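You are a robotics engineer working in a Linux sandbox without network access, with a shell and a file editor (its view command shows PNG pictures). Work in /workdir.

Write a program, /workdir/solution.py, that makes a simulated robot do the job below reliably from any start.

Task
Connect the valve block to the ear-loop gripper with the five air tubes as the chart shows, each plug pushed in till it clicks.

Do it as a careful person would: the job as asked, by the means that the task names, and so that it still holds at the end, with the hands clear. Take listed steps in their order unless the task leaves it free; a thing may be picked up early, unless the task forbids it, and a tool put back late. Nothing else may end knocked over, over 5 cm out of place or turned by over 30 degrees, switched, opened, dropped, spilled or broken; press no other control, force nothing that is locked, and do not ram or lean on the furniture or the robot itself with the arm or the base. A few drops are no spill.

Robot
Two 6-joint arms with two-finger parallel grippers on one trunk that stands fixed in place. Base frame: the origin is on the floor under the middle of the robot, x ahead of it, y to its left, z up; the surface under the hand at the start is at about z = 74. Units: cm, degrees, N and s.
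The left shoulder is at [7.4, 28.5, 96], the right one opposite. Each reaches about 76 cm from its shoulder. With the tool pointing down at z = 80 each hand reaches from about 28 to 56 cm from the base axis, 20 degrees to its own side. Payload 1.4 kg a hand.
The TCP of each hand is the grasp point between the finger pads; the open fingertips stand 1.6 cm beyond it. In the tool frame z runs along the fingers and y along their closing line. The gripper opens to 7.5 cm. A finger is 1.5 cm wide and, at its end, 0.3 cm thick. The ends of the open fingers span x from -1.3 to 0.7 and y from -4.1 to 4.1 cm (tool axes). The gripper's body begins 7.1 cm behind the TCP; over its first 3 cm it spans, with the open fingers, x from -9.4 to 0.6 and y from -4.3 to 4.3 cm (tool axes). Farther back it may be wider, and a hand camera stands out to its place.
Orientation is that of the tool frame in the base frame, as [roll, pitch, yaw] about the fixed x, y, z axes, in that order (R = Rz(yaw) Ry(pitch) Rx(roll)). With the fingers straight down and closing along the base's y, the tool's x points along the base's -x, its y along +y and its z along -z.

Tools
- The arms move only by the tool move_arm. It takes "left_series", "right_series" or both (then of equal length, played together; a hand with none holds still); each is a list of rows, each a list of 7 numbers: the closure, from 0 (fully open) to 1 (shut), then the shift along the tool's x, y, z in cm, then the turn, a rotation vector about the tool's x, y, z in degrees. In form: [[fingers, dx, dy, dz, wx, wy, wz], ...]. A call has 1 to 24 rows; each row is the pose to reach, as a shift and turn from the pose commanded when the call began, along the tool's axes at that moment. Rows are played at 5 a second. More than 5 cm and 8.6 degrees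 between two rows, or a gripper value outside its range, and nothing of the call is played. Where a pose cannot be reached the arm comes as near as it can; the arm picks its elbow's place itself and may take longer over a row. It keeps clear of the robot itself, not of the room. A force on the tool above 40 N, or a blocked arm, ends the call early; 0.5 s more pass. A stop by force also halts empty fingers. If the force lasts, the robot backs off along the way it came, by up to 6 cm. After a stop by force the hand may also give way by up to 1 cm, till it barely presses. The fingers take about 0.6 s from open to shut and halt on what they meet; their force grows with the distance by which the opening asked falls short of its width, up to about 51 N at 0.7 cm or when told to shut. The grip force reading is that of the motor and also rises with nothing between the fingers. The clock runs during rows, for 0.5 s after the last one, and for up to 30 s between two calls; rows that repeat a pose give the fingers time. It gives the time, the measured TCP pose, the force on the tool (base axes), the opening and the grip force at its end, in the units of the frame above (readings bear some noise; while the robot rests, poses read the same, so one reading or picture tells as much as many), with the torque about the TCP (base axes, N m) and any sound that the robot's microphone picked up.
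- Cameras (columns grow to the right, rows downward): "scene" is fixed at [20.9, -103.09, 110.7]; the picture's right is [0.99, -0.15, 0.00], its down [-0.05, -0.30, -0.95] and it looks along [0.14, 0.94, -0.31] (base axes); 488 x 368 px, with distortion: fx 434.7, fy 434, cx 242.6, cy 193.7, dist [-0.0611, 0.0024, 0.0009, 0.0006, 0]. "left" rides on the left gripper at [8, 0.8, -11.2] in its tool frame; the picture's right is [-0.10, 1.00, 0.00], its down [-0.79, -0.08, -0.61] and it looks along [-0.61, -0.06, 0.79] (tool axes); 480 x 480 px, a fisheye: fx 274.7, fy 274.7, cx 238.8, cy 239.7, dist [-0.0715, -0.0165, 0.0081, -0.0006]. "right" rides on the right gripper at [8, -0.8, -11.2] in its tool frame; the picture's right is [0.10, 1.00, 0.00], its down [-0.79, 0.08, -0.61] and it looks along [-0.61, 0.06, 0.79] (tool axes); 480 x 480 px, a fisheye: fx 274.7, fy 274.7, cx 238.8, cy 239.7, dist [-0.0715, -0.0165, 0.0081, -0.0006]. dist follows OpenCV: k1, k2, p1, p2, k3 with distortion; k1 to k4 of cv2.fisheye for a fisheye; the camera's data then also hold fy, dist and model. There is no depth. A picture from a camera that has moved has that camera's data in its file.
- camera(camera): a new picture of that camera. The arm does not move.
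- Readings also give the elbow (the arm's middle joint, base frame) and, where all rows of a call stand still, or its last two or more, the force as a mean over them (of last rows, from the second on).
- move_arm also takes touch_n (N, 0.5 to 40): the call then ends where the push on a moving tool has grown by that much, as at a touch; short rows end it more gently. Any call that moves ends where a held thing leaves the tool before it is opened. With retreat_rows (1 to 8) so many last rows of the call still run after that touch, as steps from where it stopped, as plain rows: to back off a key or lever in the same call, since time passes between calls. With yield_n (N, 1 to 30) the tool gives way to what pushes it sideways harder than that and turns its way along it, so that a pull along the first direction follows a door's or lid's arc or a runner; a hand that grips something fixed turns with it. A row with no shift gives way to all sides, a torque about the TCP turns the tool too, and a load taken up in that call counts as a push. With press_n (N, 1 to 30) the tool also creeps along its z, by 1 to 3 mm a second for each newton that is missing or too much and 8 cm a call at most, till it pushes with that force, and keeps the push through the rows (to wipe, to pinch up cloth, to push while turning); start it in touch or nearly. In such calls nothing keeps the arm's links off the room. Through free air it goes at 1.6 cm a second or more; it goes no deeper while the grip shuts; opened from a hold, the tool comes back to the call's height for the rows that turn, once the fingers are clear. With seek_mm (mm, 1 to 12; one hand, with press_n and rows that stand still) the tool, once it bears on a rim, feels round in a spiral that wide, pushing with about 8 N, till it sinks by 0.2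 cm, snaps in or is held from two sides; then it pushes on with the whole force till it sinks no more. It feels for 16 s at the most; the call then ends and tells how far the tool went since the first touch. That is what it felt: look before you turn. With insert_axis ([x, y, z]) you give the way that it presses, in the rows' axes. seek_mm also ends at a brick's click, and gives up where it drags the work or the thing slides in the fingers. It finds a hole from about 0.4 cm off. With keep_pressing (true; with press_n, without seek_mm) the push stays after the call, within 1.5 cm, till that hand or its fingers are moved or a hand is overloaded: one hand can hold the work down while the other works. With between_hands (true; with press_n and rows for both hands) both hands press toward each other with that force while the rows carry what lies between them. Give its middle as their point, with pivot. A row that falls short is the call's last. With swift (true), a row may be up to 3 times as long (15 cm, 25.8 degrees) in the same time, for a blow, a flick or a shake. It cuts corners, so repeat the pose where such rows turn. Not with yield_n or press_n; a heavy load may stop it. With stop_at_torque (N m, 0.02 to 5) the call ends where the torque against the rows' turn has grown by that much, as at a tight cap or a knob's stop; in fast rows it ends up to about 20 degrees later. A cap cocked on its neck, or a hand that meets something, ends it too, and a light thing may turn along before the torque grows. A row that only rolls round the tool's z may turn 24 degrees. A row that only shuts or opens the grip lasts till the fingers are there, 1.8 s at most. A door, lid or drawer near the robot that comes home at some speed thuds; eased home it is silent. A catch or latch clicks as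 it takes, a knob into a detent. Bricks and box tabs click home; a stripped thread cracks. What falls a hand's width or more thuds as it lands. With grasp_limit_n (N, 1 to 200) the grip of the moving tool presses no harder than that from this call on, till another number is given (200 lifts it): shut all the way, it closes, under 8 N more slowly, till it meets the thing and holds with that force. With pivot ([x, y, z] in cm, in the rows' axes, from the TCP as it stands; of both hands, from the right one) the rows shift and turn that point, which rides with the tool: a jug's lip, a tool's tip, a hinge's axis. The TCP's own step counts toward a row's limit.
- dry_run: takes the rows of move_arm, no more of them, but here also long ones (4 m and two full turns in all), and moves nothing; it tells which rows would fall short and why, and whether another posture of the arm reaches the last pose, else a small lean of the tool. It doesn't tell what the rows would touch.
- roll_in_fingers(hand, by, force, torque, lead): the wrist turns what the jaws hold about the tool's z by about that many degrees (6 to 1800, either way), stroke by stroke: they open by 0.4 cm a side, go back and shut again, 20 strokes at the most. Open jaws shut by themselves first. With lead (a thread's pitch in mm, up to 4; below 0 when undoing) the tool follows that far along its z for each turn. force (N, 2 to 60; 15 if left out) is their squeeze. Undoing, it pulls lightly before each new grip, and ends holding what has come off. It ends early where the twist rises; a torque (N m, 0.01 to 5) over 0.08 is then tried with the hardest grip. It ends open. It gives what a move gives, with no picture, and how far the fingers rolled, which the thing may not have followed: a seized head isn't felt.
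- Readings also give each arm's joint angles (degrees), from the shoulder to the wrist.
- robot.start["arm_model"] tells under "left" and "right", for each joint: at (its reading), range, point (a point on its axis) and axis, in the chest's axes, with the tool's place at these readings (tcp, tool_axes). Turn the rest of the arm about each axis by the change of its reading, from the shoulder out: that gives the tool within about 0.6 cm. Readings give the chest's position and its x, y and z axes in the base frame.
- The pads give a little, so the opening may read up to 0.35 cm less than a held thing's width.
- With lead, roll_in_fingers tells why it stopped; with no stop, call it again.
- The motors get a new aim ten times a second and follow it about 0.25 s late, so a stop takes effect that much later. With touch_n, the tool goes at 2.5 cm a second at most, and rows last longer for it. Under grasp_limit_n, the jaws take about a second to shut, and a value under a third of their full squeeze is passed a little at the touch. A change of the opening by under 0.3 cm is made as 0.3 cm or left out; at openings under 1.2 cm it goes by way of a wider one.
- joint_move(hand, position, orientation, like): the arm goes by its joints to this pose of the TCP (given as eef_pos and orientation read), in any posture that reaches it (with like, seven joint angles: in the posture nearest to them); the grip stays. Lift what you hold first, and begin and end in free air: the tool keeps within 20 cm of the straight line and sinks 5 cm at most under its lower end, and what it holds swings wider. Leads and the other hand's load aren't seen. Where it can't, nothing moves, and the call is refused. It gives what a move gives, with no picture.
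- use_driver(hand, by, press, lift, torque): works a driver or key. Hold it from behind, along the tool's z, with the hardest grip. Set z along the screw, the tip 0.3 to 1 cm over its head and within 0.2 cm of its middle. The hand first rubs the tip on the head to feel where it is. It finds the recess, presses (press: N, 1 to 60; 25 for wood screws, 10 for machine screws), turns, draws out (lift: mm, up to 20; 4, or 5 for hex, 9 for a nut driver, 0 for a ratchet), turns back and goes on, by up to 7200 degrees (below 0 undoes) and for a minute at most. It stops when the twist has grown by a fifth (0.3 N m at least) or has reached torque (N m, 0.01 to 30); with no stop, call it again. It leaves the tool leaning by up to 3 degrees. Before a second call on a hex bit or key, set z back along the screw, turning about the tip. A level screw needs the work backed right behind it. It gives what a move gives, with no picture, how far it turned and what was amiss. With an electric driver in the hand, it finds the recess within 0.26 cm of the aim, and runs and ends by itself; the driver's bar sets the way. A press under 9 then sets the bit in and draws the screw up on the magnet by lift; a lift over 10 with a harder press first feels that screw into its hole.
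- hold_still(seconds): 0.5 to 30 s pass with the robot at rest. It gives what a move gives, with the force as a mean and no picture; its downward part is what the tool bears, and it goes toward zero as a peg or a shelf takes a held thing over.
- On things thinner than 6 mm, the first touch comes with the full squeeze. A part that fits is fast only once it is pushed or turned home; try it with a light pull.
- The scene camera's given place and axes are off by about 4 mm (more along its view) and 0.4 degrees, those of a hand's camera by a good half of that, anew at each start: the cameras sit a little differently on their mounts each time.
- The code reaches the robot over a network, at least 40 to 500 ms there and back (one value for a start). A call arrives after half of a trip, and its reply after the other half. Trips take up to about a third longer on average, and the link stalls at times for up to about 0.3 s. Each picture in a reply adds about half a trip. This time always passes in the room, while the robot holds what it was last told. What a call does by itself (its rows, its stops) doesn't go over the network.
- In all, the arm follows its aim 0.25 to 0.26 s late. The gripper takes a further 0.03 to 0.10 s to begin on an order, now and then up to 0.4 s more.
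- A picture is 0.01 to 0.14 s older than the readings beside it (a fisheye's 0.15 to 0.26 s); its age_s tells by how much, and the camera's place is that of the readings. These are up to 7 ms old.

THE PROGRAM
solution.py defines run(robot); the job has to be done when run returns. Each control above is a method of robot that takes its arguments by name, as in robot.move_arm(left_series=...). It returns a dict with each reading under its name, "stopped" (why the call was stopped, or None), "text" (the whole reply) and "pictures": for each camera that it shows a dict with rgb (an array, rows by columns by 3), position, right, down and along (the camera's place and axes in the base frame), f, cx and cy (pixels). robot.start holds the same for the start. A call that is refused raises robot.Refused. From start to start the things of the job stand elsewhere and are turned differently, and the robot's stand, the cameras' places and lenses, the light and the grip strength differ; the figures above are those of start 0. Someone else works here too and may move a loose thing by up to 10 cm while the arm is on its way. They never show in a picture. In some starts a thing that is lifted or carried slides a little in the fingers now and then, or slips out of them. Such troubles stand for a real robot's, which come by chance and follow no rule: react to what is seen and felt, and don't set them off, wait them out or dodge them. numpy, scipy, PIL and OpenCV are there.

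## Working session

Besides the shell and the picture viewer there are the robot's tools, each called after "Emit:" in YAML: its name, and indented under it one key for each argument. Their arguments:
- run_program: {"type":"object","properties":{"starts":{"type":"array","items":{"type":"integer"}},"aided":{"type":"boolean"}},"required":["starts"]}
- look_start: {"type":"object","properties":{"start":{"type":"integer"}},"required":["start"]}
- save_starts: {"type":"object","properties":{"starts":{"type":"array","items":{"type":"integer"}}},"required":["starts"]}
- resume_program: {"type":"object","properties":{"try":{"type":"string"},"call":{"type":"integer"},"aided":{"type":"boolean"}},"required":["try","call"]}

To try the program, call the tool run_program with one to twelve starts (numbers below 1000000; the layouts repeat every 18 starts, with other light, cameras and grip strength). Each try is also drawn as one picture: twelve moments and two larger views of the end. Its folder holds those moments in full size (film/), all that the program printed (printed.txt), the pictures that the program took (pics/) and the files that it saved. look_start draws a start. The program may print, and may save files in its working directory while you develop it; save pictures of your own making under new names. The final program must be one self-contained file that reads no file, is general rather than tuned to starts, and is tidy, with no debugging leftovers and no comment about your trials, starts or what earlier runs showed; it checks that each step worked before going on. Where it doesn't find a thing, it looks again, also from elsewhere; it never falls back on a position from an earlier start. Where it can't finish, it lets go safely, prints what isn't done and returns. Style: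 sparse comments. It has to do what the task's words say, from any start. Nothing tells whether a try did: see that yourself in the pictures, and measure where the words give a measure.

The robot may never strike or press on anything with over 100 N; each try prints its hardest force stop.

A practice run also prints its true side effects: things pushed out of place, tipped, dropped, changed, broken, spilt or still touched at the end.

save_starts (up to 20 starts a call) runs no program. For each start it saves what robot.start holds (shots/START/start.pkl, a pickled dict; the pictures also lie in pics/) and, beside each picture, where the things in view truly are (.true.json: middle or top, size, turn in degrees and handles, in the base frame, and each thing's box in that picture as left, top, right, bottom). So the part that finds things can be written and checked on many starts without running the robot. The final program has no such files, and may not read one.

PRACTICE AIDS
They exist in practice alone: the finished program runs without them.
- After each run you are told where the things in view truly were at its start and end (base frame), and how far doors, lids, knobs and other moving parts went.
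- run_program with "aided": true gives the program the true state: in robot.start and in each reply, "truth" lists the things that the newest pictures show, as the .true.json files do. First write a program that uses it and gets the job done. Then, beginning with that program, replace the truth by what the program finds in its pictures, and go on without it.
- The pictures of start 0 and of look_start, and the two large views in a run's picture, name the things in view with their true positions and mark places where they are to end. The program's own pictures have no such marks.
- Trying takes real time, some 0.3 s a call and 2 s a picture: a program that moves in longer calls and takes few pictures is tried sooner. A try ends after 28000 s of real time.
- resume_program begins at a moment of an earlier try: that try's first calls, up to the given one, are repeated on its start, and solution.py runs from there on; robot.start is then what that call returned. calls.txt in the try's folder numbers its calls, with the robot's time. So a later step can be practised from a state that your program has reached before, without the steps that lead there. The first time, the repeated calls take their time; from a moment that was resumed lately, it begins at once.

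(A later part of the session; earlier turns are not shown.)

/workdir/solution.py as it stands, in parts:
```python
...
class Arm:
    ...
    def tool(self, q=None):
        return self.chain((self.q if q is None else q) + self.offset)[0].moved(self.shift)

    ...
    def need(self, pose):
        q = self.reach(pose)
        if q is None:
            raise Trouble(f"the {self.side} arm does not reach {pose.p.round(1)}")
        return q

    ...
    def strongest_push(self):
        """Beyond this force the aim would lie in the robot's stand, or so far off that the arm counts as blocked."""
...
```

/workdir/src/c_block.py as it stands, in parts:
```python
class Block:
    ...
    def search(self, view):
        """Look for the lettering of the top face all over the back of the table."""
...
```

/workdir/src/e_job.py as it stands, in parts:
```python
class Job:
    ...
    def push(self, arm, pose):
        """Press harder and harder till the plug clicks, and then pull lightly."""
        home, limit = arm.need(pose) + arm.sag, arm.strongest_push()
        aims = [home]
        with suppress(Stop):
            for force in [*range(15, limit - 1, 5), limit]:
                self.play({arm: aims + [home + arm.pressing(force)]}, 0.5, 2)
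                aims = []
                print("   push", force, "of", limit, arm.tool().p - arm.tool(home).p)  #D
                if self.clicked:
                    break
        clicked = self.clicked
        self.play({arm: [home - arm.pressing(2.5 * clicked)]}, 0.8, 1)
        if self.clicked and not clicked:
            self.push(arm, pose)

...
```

```bash
cd /workdir && cp final_031.py solution.py && python3 - <<'E'
p='src/e_job.py'; s=open(p).read()
old='''        """Press harder and harder till the plug clicks, and then pull lightly."""
        home, limit = arm.need(pose) + arm.sag, arm.strongest_push()
        aims = [home]
'''
new='''        """Press harder and harder till the plug clicks, one step more to take it right home, and pull lightly."""
        home, limit = arm.need(pose) + arm.sag, arm.strongest_push()
        aims, since_click = [home], 0
'''
assert old in s; s=s.replace(old,new)
old='''                aims = []
                print("   push", force, "of", limit, arm.tool().p - arm.tool(home).p)  #D
                if self.clicked:
                    break
'''
new='''                aims, since_click = [], since_click + self.clicked
                print("   push", force, "of", limit, arm.tool().p - arm.tool(home).p)  #D
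                if since_click == 2:
                    break
'''
assert old in s; s=s.replace(old,new)
open(p,'w').write(s)
E
python3 lg.py 035_start304 265 540 . | cut -c1-190
```

```text
[265] tip [0.32 0.02 -1.46] held [-0.07 -0.06] 0.94 w 1.42 m 12 true [44.5, 3.9, 78.7] 32.0 2
[268] rises {'blue': 0.04} ['[44.5, 3.9, 78.7] 32.0 2']
[273] survey bla(24 -50 268) blu(22 -37 230) gre(39 -45 276) red(32 -34 280) yel(28 -42 276)
[273] == red right at [32.22 -34.4] 280.0 t=364.9 real=819
[273] choose right (0.0, 35.0, 0.0, 2.7) 0.15 (0.0, None) [5.1, 5.1, 0.0, 5.1, 5.1, 0.0, 5.1, 5.1, 5.1]
[275] see [([31.99, -34.49], 280, 0.73, [2.82, -0.16])] true [31.8, -34.6, 74.8] 11.0 90
[275] choose right (0.0, 18.0, 0.0, 2.7) 1.04 (2.0925, ('black', array([30.86, -34.39, 74.35]))) [5.1, 5.2, 5.1, 5.1, 5.2, 5.1, 5.2, 5.3, 5.1]
[275] drag black [35.47 -31.78] -149 [-2.64 4.32] right (0, -18, 0)
[279] glide 1.5 [0. -0.15] 0.92 err [-0.41 -0.31] gap 0.0 true [44.5, -12.9, 78.7] 30.0 0
[281] glide -0.3 [0. 0.05] 0.96 err [0.09 0.04] gap 0.13 true [44.5, -12.9, 78.7] 30.0 0
[282] pinched 2 0.14 [0.09 0.08 -0.14]
[292] survey bla(24 -48 268) blu(22 -37 230) gre(38 -45 278) red(32 -34 282) yel(27 -42 278)
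[292] == red right at [31.95 -34.4] 282.0 t=390.5 real=876
[292] choose right (0.0, 35.0, 0.0, 3.7) 0.0 (0.0, None) [0.0, 0.0, 0.0, 0.0, 0.0, 0.0, 0.0, 0.0, 0.0]
[294] see [([31.95, -34.4], 280, 1.0, [2.81, -0.28])] true [31.7, -34.6, 74.8] 11.0 90
[294] choose right (0.0, 35.0, 0.0, 3.7) 0.0 (0.0, None) [0.0, 0.0, 0.0, 0.0, 0.0, 0.0, 0.0, 0.0, 0.0]
[296] glide 1.5 [-0.04 0.05] 0.88 err [0.07 -0.22] gap -0.07 true [31.7, -34.6, 74.8] 11.0 90
[298] glide -0.3 [-0.08 0.24] 0.9 err [-0.11 0.04] gap 0.38 true [32.0, -34.5, 75.0] 33.0 101
[299] width 1.42 [-0.17 -0.26 0.13] (0, 35.0, 0) 3.7
[301] held [-0.33 0.06] 0.89
[303] tip [-1.31 -0.1 4.77] held [-0.38 0.03] 0.85 w 1.42 m 17 true [43.4, -23.2, 84.9] -147.0 9
[303] held [-0.38 0.03] 0.85
[305] tip [0.2 -0.12 0.81] held [-0.38 0.03] 0.84 w 1.42 m 16 true [44.8, -23.2, 80.8] -147.0 9
[306] aim 0.1 0.1
[307] tip [0.09 -0.06 -0.35] held [-0.33 -0.01] 0.85 w 1.42 m 16 true [44.7, -23.1, 79.7] -145.0 6
[307] misfit -0.01 expected 0.1 usual 0.0
[307] seat 35.0
[308] push 16 of 16 [-0.52 -0.32 -0.06]
[310] tip [0.42 -0.02 -0.48] held [-0.43 0.] 0.85 w 1.39 m 16 true [44.9, -23.1, 79.6] -142.0 13
[310] seat 42.0
[311] push 16 of 16 [-1.03 -0.28 -0.14]
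[313] tip [0.35 -0.03 -0.5] held [-0.43 -0.01] 0.88 w 1.39 m 16 true [45.1, -23.1, 79.6] -139.0 19
[313] seat 28.0
[314] push 15 of 19 [-0.27 -0.04 0.08]
[315] push 19 of 19 [-0.49 -0.2 -0.44]
[317] tip [0.99 -0.03 -0.56] held [-0.58 0.08] 0.79 w 1.36 m 7 true [45.0, -23.2, 79.6] -134.0 17
[317] Trying again: the red plug jams in its port
[318] pull 0 [-0.03 -0.04 3.21]
[319] lay [33. -41.61 75.86] True
[328] survey bla(29 -23 96) blu(22 -37 246) gre(38 -45 278) red(33 -42 246) yel(27 -42 282)
[328] == red right at [32.63 -41.9] 246.0 t=451.7 real=1156
[328] == stage black right [28.67 -23.13] 96.0
[328] choose right (0.0, 18.0, 0.0, 2.2) 0.14 (0.0, None) [5.1, 5.1, 5.1, 5.1, 5.1, 5.1, 5.1, 5.1, 5.1]
[330] see [([28.92, -23.08], 96, 0.85, [2.88, 0.16])] true [28.7, -22.9, 74.8] 0.0 90
[330] choose right (0.0, 18.0, 0.0, 2.7) 0.04 (2.27, ('blue', array([28.37, -22.63, 74.35]))) [5.3, 5.5, 5.3, 5.3, 5.4, 5.2, 5.4, 5.5, 5.3]
[332] glide 1.5 [-0.19 0.01] 0.77 err [0.21 -0.25] gap -0.15 true [28.7, -22.9, 74.8] 0.0 90
[334] glide -0.3 [0.08 -0.02] 0.63 err [0.12 0.09] gap 0.41 true [28.7, -22.9, 74.8] 0.0 90
[335] width 1.25 [-0.41 0.04 0.1] (0, 18, 0) 2.7
[336] lay [24. -18.46 75.83] True
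[345] survey bla(20 -19 230) blu(23 -37 248) gre(38 -45 278) red(33 -42 244) yel(27 -42 282)
[345] == red right at [32.75 -42.01] 244.0 t=480.3 real=1239
[345] choose right (0.0, 18.0, 0.0, 2.7) -0.96 (0.0, None) [0.0, 0.0, 0.0, 0.0, 0.0, 0.0, 0.0, 0.0, 0.0]
[347] see [([32.8, -42.01], 244, 1.0, [2.55, -0.34])] true [32.3, -42.1, 74.8] -27.0 90
[347] choose right (0.0, 18.0, 0.0, 2.7) -0.96 (0.0, None) [0.0, 0.0, 0.0, 0.0, 0.0, 0.0, 0.0, 0.0, 0.0]
[349] glide 1.5 [0.18 -0.03] 0.85 err [0.57 0.21] gap -0.16 true [32.3, -42.1, 74.8] -27.0 90
[351] glide -0.3 [0.02 0.04] 0.84 err [-0. 0.02] gap 0.07 true [32.3, -42.1, 74.8] -27.0 90
[353] glide -0.55 [0.07 0.03] 0.86 err [0.07 -0.1] gap 0.27 true [32.3, -42.1, 74.8] -27.0 90
[354] width 1.45 [-0.15 0.14 -0.26] (0, 18, 0) 2.7
[355] lay [30. -36.46 75.83] True
[364] survey bla(20 -19 230) blu(23 -37 250) gre(38 -45 278) red(29 -39 240) yel(27 -43 282)
[364] == red right at [29.29 -39.36] 240.0 t=507.0 real=1291
[364] choose right (0.0, 35.0, 0.0, 3.7) 0.0 (0.0, None) [0.0, 5.1, 0.0, 0.0, 5.1, 0.0, 0.0, 5.1, 0.0]
[366] see [([29.18, -39.46], 240, 0.98, [2.74, -0.17])] true [28.9, -39.4, 74.8] -30.0 90
[366] choose right (0.0, 35.0, 0.0, 3.7) 0.0 (0.0, None) [0.0, 5.1, 0.0, 0.0, 5.2, 0.0, 0.0, 5.1, 0.0]
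[368] glide 1.5 [-0.08 -0.05] 0.88 err [0.08 -0.2] gap 0.01 true [28.9, -39.4, 74.8] -30.0 90
[370] glide -0.55 [-0.12 0.06] 0.9 err [-0.18 -0.01] gap 0.34 true [28.9, -39.4, 74.9] -23.0 97
[371] width 1.28 [-0.1 -0.17 -0.23] (0, 35.0, 0) 3.7
[373] held [0.18 0.04] 0.93
[375] tip [-1.33 -0.5 4.69] held [0.17 0.04] 0.89 w 1.25 m 17 true [42.6, -23.6, 84.8] -120.0 11
[375] held [0.17 0.04] 0.89
[377] tip [0.15 -0.02 0.68] held [0.16 0.] 0.87 w 1.25 m 16 true [44.1, -23.1, 80.8] -120.0 11
[378] aim 0.2 0.1
[379] tip [0.22 0.02 -0.09] held [0.17 0.04] 0.86 w 1.25 m 16 true [44.2, -23.1, 80.1] -120.0 10
[382] tip [0.27 0.05 0.65] held [0.15 0.05] 0.86 w 1.25 m 16 true [44.2, -23.0, 80.8] -119.0 11
[383] aim 0.5 0.03
[384] tip [0.76 -0.02 -0.23] held [0.17 0.04] 0.84 w 1.25 m 16 true [44.7, -23.1, 79.9] -120.0 11
[387] tip [0.27 -0.02 0.46] held [0.14 0.05] 0.87 w 1.25 m 16 true [44.3, -23.1, 80.6] -120.0 11
[388] aim 0.55 0.09
[389] tip [0.69 0.04 -0.17] held [0.17 0.04] 0.84 w 1.25 m 16 true [44.6, -23.1, 80.0] -120.0 11
[392] tip [0.18 0.08 0.56] held [0.13 0.04] 0.85 w 1.25 m 16 true [44.2, -23.0, 80.8] -119.0 12
[393] aim 0.55 0.08
[394] tip [0.82 -0.02 -0.29] held [0.17 0.04] 0.83 w 1.25 m 16 true [44.8, -23.1, 79.9] -120.0 11
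[397] tip [0.25 -0.04 0.63] held [0.14 0.05] 0.86 w 1.25 m 16 true [44.2, -23.1, 80.8] -120.0 11
[398] aim 0.55 0.14
[399] tip [0.65 0.11 -0.12] held [0.16 0.05] 0.85 w 1.25 m 16 true [44.6, -23.0, 80.0] -120.0 11
[402] tip [0.3 0.12 0.62] held [0.13 0.04] 0.85 w 1.25 m 16 true [44.3, -23.0, 80.7] -119.0 11
[403] aim 0.55 0.12
[404] tip [0.63 0.08 -0.12] held [0.17 0.04] 0.84 w 1.25 m 16 true [44.6, -23.0, 80.0] -120.0 11
[407] tip [0.22 0.06 0.56] held [0.13 0.03] 0.84 w 1.25 m 16 true [44.2, -23.0, 80.7] -119.0 12
[408] aim 0.55 0.08
[409] tip [0.71 0.04 -0.18] held [0.16 0.04] 0.84 w 1.25 m 16 true [44.7, -23.1, 80.0] -120.0 11
[412] tip [0.31 -0.04 0.55] held [0.13 0.03] 0.85 w 1.25 m 16 true [44.3, -23.1, 80.7] -119.0 12
[413] aim 0.55 0.09
[414] tip [0.69 0.02 -0.15] held [0.14 0.04] 0.84 w 1.25 m 16 true [44.6, -23.1, 80.0] -120.0 11
[417] tip [0.27 -0.05 0.55] held [0.13 0.04] 0.85 w 1.25 m 16 true [44.2, -23.1, 80.7] -119.0 12
[418] aim 0.55 0.09
[419] tip [0.77 0.04 -0.23] held [0.13 0.04] 0.83 w 1.25 m 16 true [44.7, -23.1, 79.9] -120.0 11
[422] tip [0.22 -0.05 0.52] held [0.13 0.04] 0.86 w 1.25 m 16 true [44.2, -23.1, 80.7] -119.0 12
[423] aim 0.55 0.12
[424] tip [0.57 -0.01 -0.1] held [0.15 0.05] 0.84 w 1.25 m 16 true [44.5, -23.1, 80.1] -120.0 11
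[425] Trying again: the red plug does not find its port
[426] pull 0 [-0.28 -0.14 3.05]
[427] lay [33. -41.61 75.86] True
[436] survey bla(20 -19 180) blu(23 -37 252) gre(38 -45 278) red(32 -42 204) yel(27 -43 284)
[436] == red right at [32.36 -41.52] 204.0 t=618.9 real=2006
[436] choose right (0.0, 0.0, 0.0, 2.7) -0.94 (0.0, None) [0.0, 0.0, 0.0, 0.0, 0.0, 0.0, 0.0, 0.0, 0.0]
[438] see [([32.56, -41.81], 204, 0.82, [2.94, -0.51])] true [31.8, -41.5, 74.8] -66.0 90
[438] choose right (0.0, 0.0, 0.0, 2.7) -0.94 (0.0, None) [0.0, 0.0, 0.0, 0.0, 0.0, 0.0, 0.0, 0.0, 0.0]
[440] glide 1.5 [0.22 -0.12] 0.69 err [0.16 0.02] gap -0.13 true [31.8, -41.5, 74.8] -66.0 90
[442] glide -0.4 [0.11 0.07] 0.67 err [0.01 0.13] gap 0.23 true [31.8, -41.5, 74.8] -66.0 90
[443] width 1.36 [-0.02 0.16 -0.17] (0, 0, 0) 2.7
[444] lay [25.5 -12.63 75.6] True
[453] survey bla(19 -19 182) blu(22 -37 252) gre(38 -45 278) red(27 -8 332) yel(27 -43 284)
[453] == red right at [27.24 -7.95] 332.0 t=642.9 real=2057
[453] choose right (180.0, 18.0, 0.0, 2.7) 2.08 (0.0, None) [1.2, 1.2, 0.0, 1.2, 1.2, 0.0, 1.2, 1.2, 1.2]
[455] see [([27.14, -8.57], 334, 1.0, [2.56, -0.34])] true [27.3, -9.0, 74.8] 64.0 90
[455] choose right (180.0, 18.0, 0.0, 2.7) 2.08 (0.0, None) [1.2, 1.2, 0.0, 1.2, 1.2, 0.0, 1.2, 1.2, 1.2]
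[457] glide 1.5 [-0.02 0.06] 0.86 err [0.32 -0.17] gap -0.16 true [27.3, -9.0, 74.8] 64.0 90
[459] glide -0.4 [-0.03 -0.03] 0.9 err [0.04 0.08] gap 0.33 true [27.3, -9.0, 74.8] 64.0 90
[460] width 1.25 [0.07 0.18 -0.04] (180, 18, 0) 2.7
[461] lay [31.5 -27.54 75.83] True
[470] survey bla(19 -19 180) blu(22 -37 252) gre(38 -45 278) red(32 -29 226) yel(27 -42 284)
[470] == red right at [32.03 -29.24] 226.0 t=667.9 real=2108
[470] choose right (0.0, 0.0, 0.0, 2.7) 2.46 (0.0, None) [1.2, 1.2, 1.2, 1.2, 1.2, 1.2, 1.2, 1.2, 1.2]
[472] see [([32.32, -29.09], 228, 1.0, [2.75, -0.27])] true [31.6, -29.4, 75.0] -39.0 67
[472] choose right (0.0, 0.0, 0.0, 2.7) 2.46 (0.0, None) [1.2, 1.2, 1.2, 1.2, 1.2, 1.2, 1.2, 1.2, 1.2]
[474] glide 1.5 [0.73 0.72] 0.71 err [0.84 0.62] gap -0.07 true [31.7, -30.3, 74.8] -37.0 90
[476] glide -0.3 [0.33 0.11] 0.68 err [0.31 0.11] gap 0.14 true [31.7, -30.5, 74.8] -42.0 90
[477] width 1.42 [0.09 0.32 -0.16] (0, 0, 0) 2.7
[478] lay [30. -36.63 75.6] True
[487] survey bla(19 -19 160) blu(23 -37 252) gre(38 -45 278) red(29 -36 224) yel(27 -43 284)
[487] == red right at [29.38 -36.34] 224.0 t=691.2 real=2167
[487] choose right (17.0, 35.0, 0.0, 3.7) 0.42 (0.0, None) [1.2, 1.2, 1.2, 1.2, 1.2, 0.0, 1.2, 1.2, 0.0]
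[489] see [([29.03, -36.41], 224, 1.0, [2.8, -0.03])] true [28.8, -36.4, 74.7] -46.0 90
[489] choose right (17.0, 35.0, 0.0, 3.7) 0.42 (0.0, None) [1.2, 1.2, 1.2, 1.2, 1.2, 0.0, 1.2, 1.2, 0.0]
[491] glide 1.5 [-0.25 -0.19] 0.86 err [-0.12 -0.22] gap -0.09 true [28.7, -36.2, 74.8] -52.0 90
[493] glide -0.3 [-0.27 -0.16] 0.87 err [-0.21 -0.32] gap 0.15 true [28.8, -36.0, 75.0] -50.0 101
[494] width 1.25 [0.06 -0.36 -0.18] (17, 35.0, 0) 3.7
[496] held [0.15 0.05] 0.93
[498] tip [-1.49 -0.15 4.61] held [0.12 0.04] 0.86 w 1.25 m 17 true [42.7, -23.2, 84.8] -119.0 13
[498] held [0.12 0.04] 0.86
[500] tip [0.5 -0.17 0.78] held [0.15 0.11] 0.6 w 1.25 m 16 true [44.5, -23.3, 80.9] -119.0 13
[501] aim 0.35 0.1
[502] tip [0.42 0.07 -0.07] held [0.11 -0.1] 0.76 w 1.25 m 15 true [44.4, -23.0, 80.1] -119.0 13
[505] tip [0.23 -0. 0.37] held [0.12 0.04] 0.75 w 1.25 m 16 true [44.3, -23.1, 80.5] -119.0 14
[506] aim 0.7 0.06
[507] tip [0.91 -0.02 -0.33] held [0.11 -0.05] 0.76 w 1.25 m 16 true [45.0, -23.1, 79.8] -119.0 13
[507] misfit 0.56 expected 0.35 usual -0.0
[507] seat 35.0
[508] push 15 of 17 [-0.52 -0.29 0.13]
[509] push 17 of 17 [-0.73 -0.33 -0.1]
[511] tip [0.89 -0.01 -0.58] held [0.12 0.05] 0.8 w 1.25 m 16 true [44.9, -23.1, 79.5] -119.0 13
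[511] seat 28.0
[512] push 15 of 17 [-0.83 -0.24 -0.26]
[513] push 17 of 17 [-0.86 -0.22 -0.4]
[515] tip [0.92 0. -0.69] held [0.08 0.05] 0.73 w 1.25 m 8 true [44.7, -23.1, 79.4] -120.0 6
[515] seat 42.0
[516] push 15 of 15 [-1.14 -0.17 -0.08]
[518] tip [0.3 -0.02 -0.83] held [0.18 0.] 0.78 w 1.25 m 15 true [44.7, -23.1, 79.4] -120.0 6
[518] regrip 60 0.8319978409678589
[521] tip [-0.47 -0.14 2.2] held [0.5 0.52] 0.65 w 2.64 m 18 true [44.7, -23.1, 79.4] -121.0 6
[523] tip [0.11 0.15 1.86] held [0.36 -0.21] 0.81 w 2.64 m 17 true [44.7, -23.1, 79.4] -121.0 5
[525] tip [0.16 0.05 1.81] held [0.6 0.38] 0.6 w 1.25 m 18 true [44.6, -23.1, 79.4] -121.0 3
[525] seat 60
[526] push 15 of 28 [-0.49 -0.09 0.04]
[527] !! None ['heard: snap']
[527] push 20 of 28 [-0.84 -0.15 -0.57]
[534] STAGES 20 ['78.7/2/78.61', '78.7/2/79.25', '78.7/2/78.93', '78.7/2/79.19']
[535] tip [-0.06 -0.03 -1.49] held [0.65 0.18] 0.72 w 1.25 m 17 true [44.6, -23.1, 78.7] -121.0 2
[538] rises {'red': 0.12} ['[44.5, -23.1, 78.7] -121.0 1']
```

View /workdir/runs/034_start309/film.png

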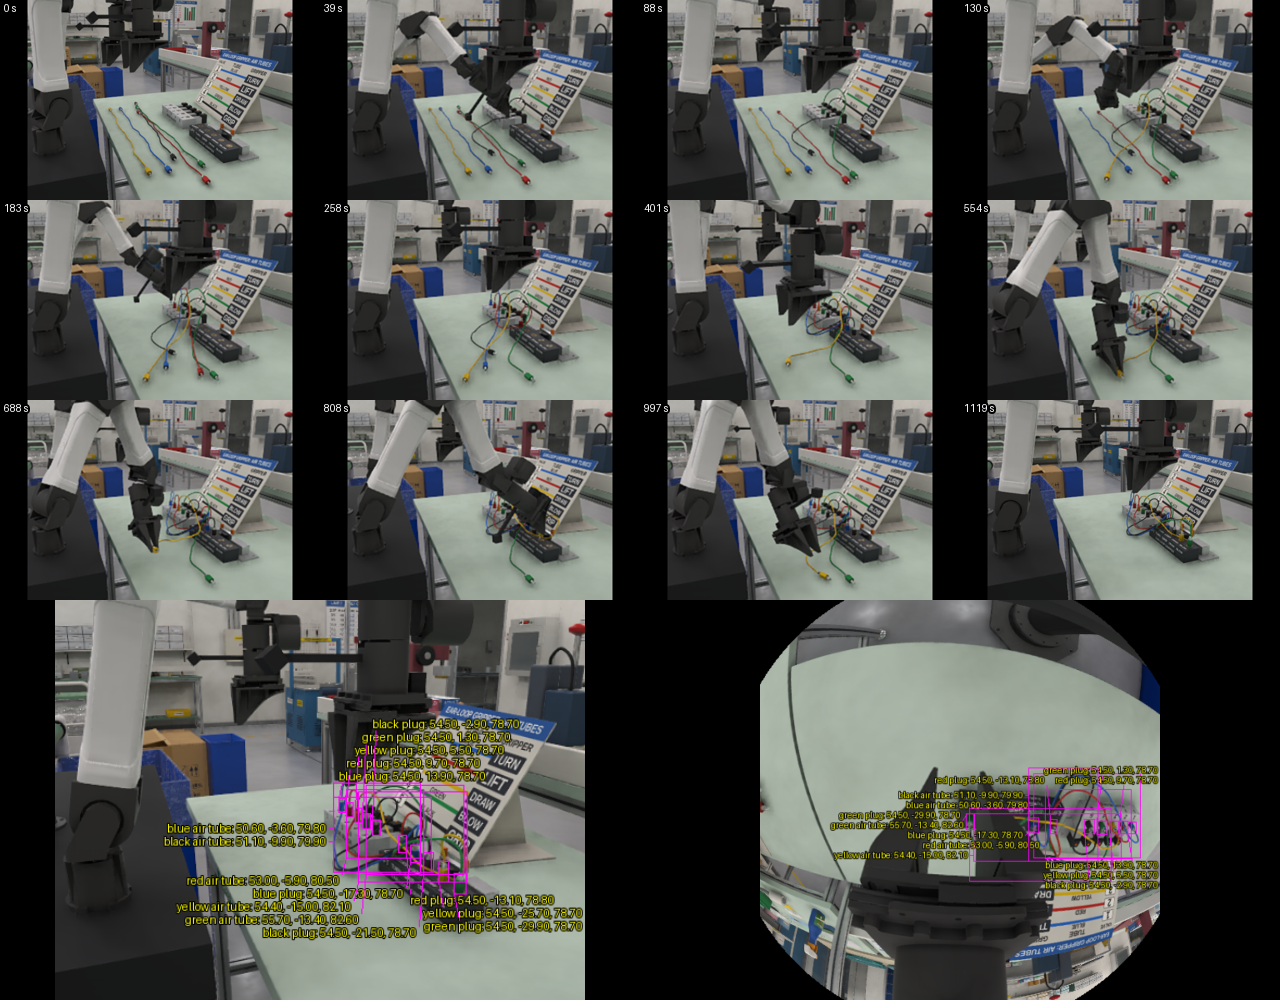

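```bash
cd /workdir && cat > t44.py <<'E'
import glob,re,numpy as np,collections
cnt=collections.Counter()
for f in sorted(glob.glob('runs/02[2-9]_*/log.txt')+glob.glob('runs/03[05]_*/log.txt')):
    L=open(f).read().splitlines(); seq=[]
    for i,l in enumerate(L):
        m=re.search(r'aim (\S+) (\S+)',l)
        if m:
            n=next((x for x in L[i+1:i+4] if ' tip [' in x),None)
            if n:
                t=[float(v) for v in re.search(r'tip \[(.*?)\]',n).group(1).split()]
                tr=re.search(r'true \[(.*?)\] (\S+) (\S+)',n)
                x=float(tr.group(1).split(',')[0]) if tr else 0
                seq.append((float(m.group(1)),t[0],t[1],t[2],round((x-44.5+2.5)%5-2.5,1),int(tr.group(3)) if tr else -1))
        elif seq and ('misfit' in l or 'Trying' in l or 'seat' in l):
            ok='Trying' not in l
            cnt[len(seq) if ok else 'fail']+=1
            if len(seq)>=3 or not ok: print(f.split('/')[1],l.split()[0],'OK ' if ok else 'BAD',' '.join(f"({a:.2f}>{b:.2f},{c:.1f},z{d:.2f}|m{e} t{g})" for a,b,c,d,e,g in seq))
            seq=[]
print(cnt)
E
python3 t44.py
```

```text
022_start109 [324] OK  (0.30>0.22,-0.0,z-0.07|m0.3 t1) (0.50>0.73,0.2,z-0.04|m0.8 t0) (0.40>0.54,-0.1,z-0.04|m0.6 t0) (-0.30>-0.04,-0.0,z-0.51|m0.0 t0)
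022_start112 [176] BAD (0.30>0.36,-0.3,z-0.12|m-0.1 t9) (0.30>0.26,-0.1,z-0.12|m-0.2 t9) (0.25>0.47,-0.2,z-0.12|m0.0 t9) (0.30>0.45,-0.3,z-0.12|m-0.1 t9) (0.30>0.56,-0.2,z-0.13|m0.0 t9) (0.30>0.31,-0.2,z-0.12|m-0.2 t9) (0.30>0.33,-0.3,z-0.13|m-0.2 t10) (0.30>0.41,-0.3,z-0.12|m-0.1 t10) (0.30>0.35,-0.3,z-0.13|m-0.2 t10) (0.30>0.50,-0.3,z-0.13|m0.0 t10)
022_start113 [166] OK  (0.20>0.22,-0.0,z-0.06|m0.3 t1) (0.50>0.68,-0.1,z-0.01|m0.7 t1) (-0.30>-0.08,-0.0,z-0.71|m0.0 t0)
022_start114 [898] OK  (0.00>0.29,0.9,z0.61|m0.7 t4) (0.00>0.41,0.6,z0.61|m0.8 t3) (0.00>0.39,0.6,z0.62|m0.7 t3) (0.00>0.13,0.4,z0.61|m0.4 t7) (0.00>-0.18,0.0,z-0.13|m0.1 t5) (-0.10>-0.24,0.0,z-0.14|m0.1 t4) (-0.15>-0.31,0.0,z-0.23|m0.1 t3) (-0.20>0.03,0.0,z0.55|m0.4 t4) (-0.45>-0.26,0.0,z-0.13|m0.1 t3) (-0.45>-0.40,0.0,z-0.31|m0.0 t1)
022_start115 [459] BAD (0.25>0.28,-0.1,z-0.20|m-0.6 t24) (0.25>0.25,0.0,z-0.21|m-0.6 t24) (0.25>0.43,-0.0,z-0.21|m-0.4 t24) (0.25>0.26,-0.1,z-0.21|m-0.6 t24) (0.25>0.31,-0.1,z-0.23|m-0.5 t25) (0.25>0.53,-0.1,z-0.22|m-0.3 t24) (0.25>0.47,-0.0,z-0.22|m-0.4 t24) (0.25>0.38,0.1,z-0.22|m-0.5 t25) (0.25>0.54,-0.0,z-0.22|m-0.3 t25) (0.30>0.38,-0.0,z-0.22|m-0.5 t25)
022_start115 [529] BAD (0.30>0.32,-0.1,z-0.11|m-0.2 t21) (0.60>0.84,-0.2,z-0.11|m0.3 t21) (0.65>0.80,-0.1,z-0.11|m0.2 t21) (-0.20>-0.33,-0.0,z-0.11|m-0.8 t22) (-0.25>0.10,0.0,z-0.12|m-0.4 t22) (-0.20>0.05,-0.0,z-0.11|m-0.5 t22) (-0.20>-0.17,-0.1,z-0.13|m-0.7 t22) (-0.20>-0.02,-0.1,z-0.13|m-0.5 t22) (-0.20>-0.08,-0.1,z-0.13|m-0.6 t22) (-0.20>-0.06,-0.0,z-0.14|m-0.6 t22)
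022_start115 [599] BAD (0.35>0.23,0.1,z-0.16|m-0.6 t23) (0.30>0.59,-0.1,z-0.16|m-0.2 t23) (0.30>0.23,0.1,z-0.17|m-0.6 t23) (0.30>0.73,-0.0,z-0.17|m-0.1 t23) (0.35>0.47,-0.0,z-0.17|m-0.3 t24) (0.35>0.46,-0.0,z-0.18|m-0.4 t24) (0.35>0.47,-0.0,z-0.19|m-0.4 t24) (0.35>0.50,0.0,z-0.19|m-0.3 t24) (0.35>0.37,0.0,z-0.21|m-0.5 t24) (0.35>0.61,-0.1,z-0.18|m-0.2 t24)
022_start115 [669] BAD (0.35>0.32,0.0,z-0.17|m-0.4 t22) (0.35>0.28,0.1,z-0.18|m-0.4 t23) (0.30>0.52,-0.1,z-0.16|m-0.2 t23) (0.35>0.64,-0.0,z-0.19|m-0.1 t23) (0.35>0.56,0.0,z-0.18|m-0.2 t23) (0.35>0.48,0.0,z-0.18|m-0.3 t23) (0.35>0.40,-0.1,z-0.20|m-0.3 t24) (0.35>0.56,-0.2,z-0.19|m-0.1 t24) (0.35>0.47,-0.1,z-0.18|m-0.3 t24) (0.35>0.40,-0.1,z-0.18|m-0.3 t24)
022_start115 [739] BAD (0.40>0.46,-0.1,z-0.18|m-0.3 t24) (0.40>0.49,0.0,z-0.17|m-0.3 t23) (0.40>0.66,-0.1,z-0.17|m-0.1 t24) (0.40>0.23,0.2,z-0.18|m-0.5 t24) (0.35>0.51,-0.0,z-0.18|m-0.2 t24) (0.35>0.57,0.0,z-0.18|m-0.2 t24) (0.35>0.43,-0.0,z-0.18|m-0.3 t25) (0.35>0.75,0.1,z-0.17|m0.0 t24) (0.40>0.51,-0.0,z-0.18|m-0.3 t24) (0.40>0.40,0.0,z-0.20|m-0.3 t25)
022_start115 [780] OK  (0.30>0.46,-0.0,z-0.08|m-0.1 t19) (-0.05>0.05,-0.1,z-0.11|m-0.4 t20) (0.80>0.97,-0.0,z-0.21|m0.5 t20) (0.80>1.16,-0.0,z-0.31|m0.6 t19)
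022_start116 [156] BAD (-0.15>-0.05,-0.0,z-0.02|m0.3 t3) (0.25>0.45,-0.1,z-0.00|m0.8 t3) (-0.55>-0.68,0.0,z-0.02|m-0.3 t4)
022_start120 [227] OK  (0.25>0.43,-0.1,z-0.11|m0.1 t10) (-0.05>0.05,-0.0,z-0.07|m-0.3 t10) (0.75>0.72,0.0,z-0.35|m0.5 t14)
022_start120 [352] OK  (0.15>0.12,0.0,z-0.14|m0.2 t0) (0.15>0.15,0.2,z-0.11|m0.3 t1) (0.10>0.00,-0.0,z-0.81|m0.1 t4)
022_start121 [326] OK  (0.45>0.66,0.0,z-0.23|m0.2 t10) (0.45>0.57,-0.1,z-0.14|m0.1 t10) (0.45>0.55,0.0,z-0.13|m0.1 t10) (0.45>0.67,0.0,z-0.23|m0.2 t10) (0.45>0.61,0.1,z-0.16|m0.1 t10) (0.45>0.43,0.0,z-0.08|m0.0 t10) (0.65>0.78,-0.0,z-0.42|m0.3 t10)
023_start108 [664] OK  (0.00>-0.02,-0.1,z-0.05|m0.3 t9) (0.25>0.40,-0.1,z-0.04|m0.7 t7) (-0.55>-0.62,0.0,z-0.49|m-0.3 t8)
023_start108 [833] OK  (0.30>0.57,0.1,z-0.21|m0.1 t7) (0.35>0.44,-0.0,z-0.11|m0.0 t8) (0.35>0.38,-0.0,z-0.08|m-0.1 t8) (0.60>0.70,-0.0,z-0.48|m0.3 t8)
023_start114 [103] OK  (-0.05>0.10,-0.1,z-0.20|m-0.1 t1) (-0.05>-0.02,-0.0,z-0.12|m-0.2 t1) (-0.05>0.14,0.1,z-0.23|m-0.1 t1) (-0.05>0.11,-0.1,z-0.21|m-0.1 t1) (-0.05>0.09,0.0,z-0.91|m0.0 t0)
023_start119 [260] OK  (0.00>-0.02,0.1,z0.01|m0.1 t4) (0.25>0.31,0.0,z0.03|m0.5 t4) (-0.55>-0.30,-0.0,z-0.46|m-0.1 t4)
023_start122 [229] OK  (-0.05>0.13,-0.0,z-0.20|m0.0 t3) (-0.05>-0.03,0.1,z-0.07|m-0.2 t3) (0.20>0.24,-0.0,z-0.66|m0.1 t4)
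023_start125 [266] OK  (0.05>0.07,0.0,z0.04|m0.4 t4) (0.35>0.54,0.1,z0.06|m0.8 t4) (-0.45>-0.56,-0.0,z-0.72|m-0.1 t2)
026_start114 [391] OK  (0.15>0.22,0.0,z-0.29|m0.0 t1) (0.15>0.16,0.0,z-0.23|m-0.1 t1) (0.15>0.32,-0.0,z-0.53|m0.0 t1)
027_start126 [125] OK  (0.00>-0.05,-0.1,z0.06|m0.6 t3) (0.20>0.49,-0.2,z0.06|m1.1 t3) (0.15>0.21,-0.0,z0.06|m0.9 t3) (-0.55>-0.56,0.1,z-0.67|m0.1 t3)
027_start126 [313] OK  (0.25>0.07,-0.1,z-0.26|m0.2 t21) (0.15>0.25,-0.1,z-0.27|m0.3 t22) (0.15>0.25,-0.2,z-0.27|m0.3 t22) (0.15>0.32,-0.1,z-0.27|m0.4 t22) (0.15>0.17,-0.3,z-0.29|m0.2 t23) (0.15>0.40,-0.3,z-0.29|m0.5 t24) (0.15>0.17,-0.2,z-0.30|m0.3 t24) (0.15>0.25,-0.1,z-0.32|m0.3 t25)
027_start127 [42] OK  (0.00>0.00,-0.1,z-0.09|m0.3 t0) (0.25>0.30,-0.2,z-0.05|m0.6 t0) (-0.50>-0.26,-0.0,z-0.52|m0.0 t0)
027_start127 [376] OK  (0.20>0.24,-0.0,z-0.26|m-0.1 t0) (0.20>0.24,-0.1,z-0.26|m-0.1 t0) (0.20>0.34,-0.0,z-0.37|m0.0 t1)
027_start129 [337] OK  (0.35>0.36,-0.1,z-0.11|m0.0 t12) (0.35>0.47,-0.0,z-0.13|m0.1 t11) (0.35>0.30,-0.0,z-0.12|m-0.1 t12) (0.30>0.61,0.1,z-0.24|m0.2 t12) (0.35>0.64,-0.1,z-0.27|m0.2 t12) (0.35>0.38,0.0,z-0.11|m0.0 t12) (0.35>0.48,-0.1,z-0.13|m0.1 t12) (0.35>0.50,-0.1,z-0.15|m0.1 t12) (0.35>0.73,-0.0,z-0.46|m0.4 t11)
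027_start132 [96] OK  (0.05>0.15,-0.1,z-0.24|m-0.1 t1) (0.05>0.21,-0.0,z-0.26|m0.0 t1) (0.05>0.14,-0.1,z-0.23|m-0.1 t1) (0.05>0.26,-0.0,z-0.47|m0.0 t1)
027_start132 [131] OK  (0.15>0.21,0.1,z0.00|m0.4 t1) (0.50>0.70,-0.1,z0.01|m0.9 t2) (-0.30>-0.18,-0.0,z-0.46|m0.1 t2)
027_start136 [242] OK  (0.20>0.34,0.1,z-0.17|m0.1 t10) (0.20>0.19,-0.1,z-0.22|m0.0 t9) (0.20>0.04,0.0,z-0.60|m-0.2 t6)
027_start139 [637] OK  (0.15>0.31,-0.1,z-0.23|m0.0 t3) (0.15>0.21,-0.0,z-0.13|m-0.2 t3) (0.15>0.32,-0.0,z-0.22|m0.0 t3) (0.15>0.37,-0.1,z-0.25|m0.1 t3) (0.20>0.20,0.1,z-0.12|m-0.2 t3) (0.15>0.33,-0.1,z-0.22|m0.0 t3) (0.15>0.23,-0.0,z-0.14|m-0.1 t3) (0.15>0.37,-0.1,z-0.27|m0.0 t3) (0.20>0.46,-0.0,z-0.32|m0.1 t3)
027_start142 [93] OK  (0.15>0.20,-0.0,z-0.07|m0.3 t1) (0.50>0.53,-0.1,z-0.07|m0.7 t1) (-0.30>-0.22,0.0,z-0.93|m0.0 t1)
028_start139 [413] OK  (0.20>0.32,0.0,z-0.07|m0.0 t9) (-0.20>-0.01,0.1,z-0.05|m-0.3 t9) (0.65>0.61,-0.0,z-0.37|m0.3 t9)
030_start216 [351] OK  (0.15>0.27,0.1,z-0.11|m0.2 t1) (0.15>0.27,0.1,z-0.12|m0.3 t1) (0.15>0.04,-0.0,z-0.80|m0.0 t1)
030_start221 [343] OK  (0.05>0.23,0.1,z-0.01|m-0.1 t11) (-0.25>-0.14,0.1,z-0.01|m-0.5 t11) (0.55>0.68,-0.0,z-0.37|m0.3 t10)
035_start304 [425] BAD (0.20>0.22,0.0,z-0.09|m-0.3 t10) (0.50>0.76,-0.0,z-0.23|m0.2 t11) (0.55>0.69,0.0,z-0.17|m0.1 t11) (0.55>0.82,-0.0,z-0.29|m0.3 t11) (0.55>0.65,0.1,z-0.12|m0.1 t11) (0.55>0.63,0.1,z-0.12|m0.1 t11) (0.55>0.71,0.0,z-0.18|m0.2 t11) (0.55>0.69,0.0,z-0.15|m0.1 t11) (0.55>0.77,0.0,z-0.23|m0.2 t11) (0.55>0.57,-0.0,z-0.10|m0.0 t11)
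035_start304 [573] OK  (0.30>0.34,0.1,z-0.03|m0.3 t0) (0.65>0.99,0.0,z-0.01|m0.9 t0) (-0.15>-0.08,0.0,z-0.18|m-0.1 t0) (-0.15>0.04,-0.0,z-0.48|m0.0 t1)
035_start306 [112] OK  (0.15>0.11,-0.1,z0.04|m0.2 t1) (0.40>0.60,-0.2,z0.10|m0.7 t1) (-0.40>-0.18,-0.0,z-0.77|m0.0 t2)
035_start309 [296] OK  (0.00>0.15,-0.1,z-0.26|m0.0 t1) (0.00>0.06,-0.0,z-0.18|m-0.2 t1) (0.00>0.24,-0.0,z-0.50|m0.0 t1)
035_start309 [349] OK  (0.00>0.11,0.0,z-0.09|m-0.3 t9) (-0.40>-0.33,0.0,z-0.10|m-0.8 t9) (0.40>0.62,0.0,z-0.26|m0.2 t9) (0.45>0.58,-0.0,z-0.23|m0.2 t7) (0.45>0.60,-0.0,z-0.53|m0.2 t7)
Counter({1: 508, 2: 30, 3: 18, 'fail': 8, 4: 6, 5: 2, 9: 2, 10: 1, 7: 1, 8: 1})
```

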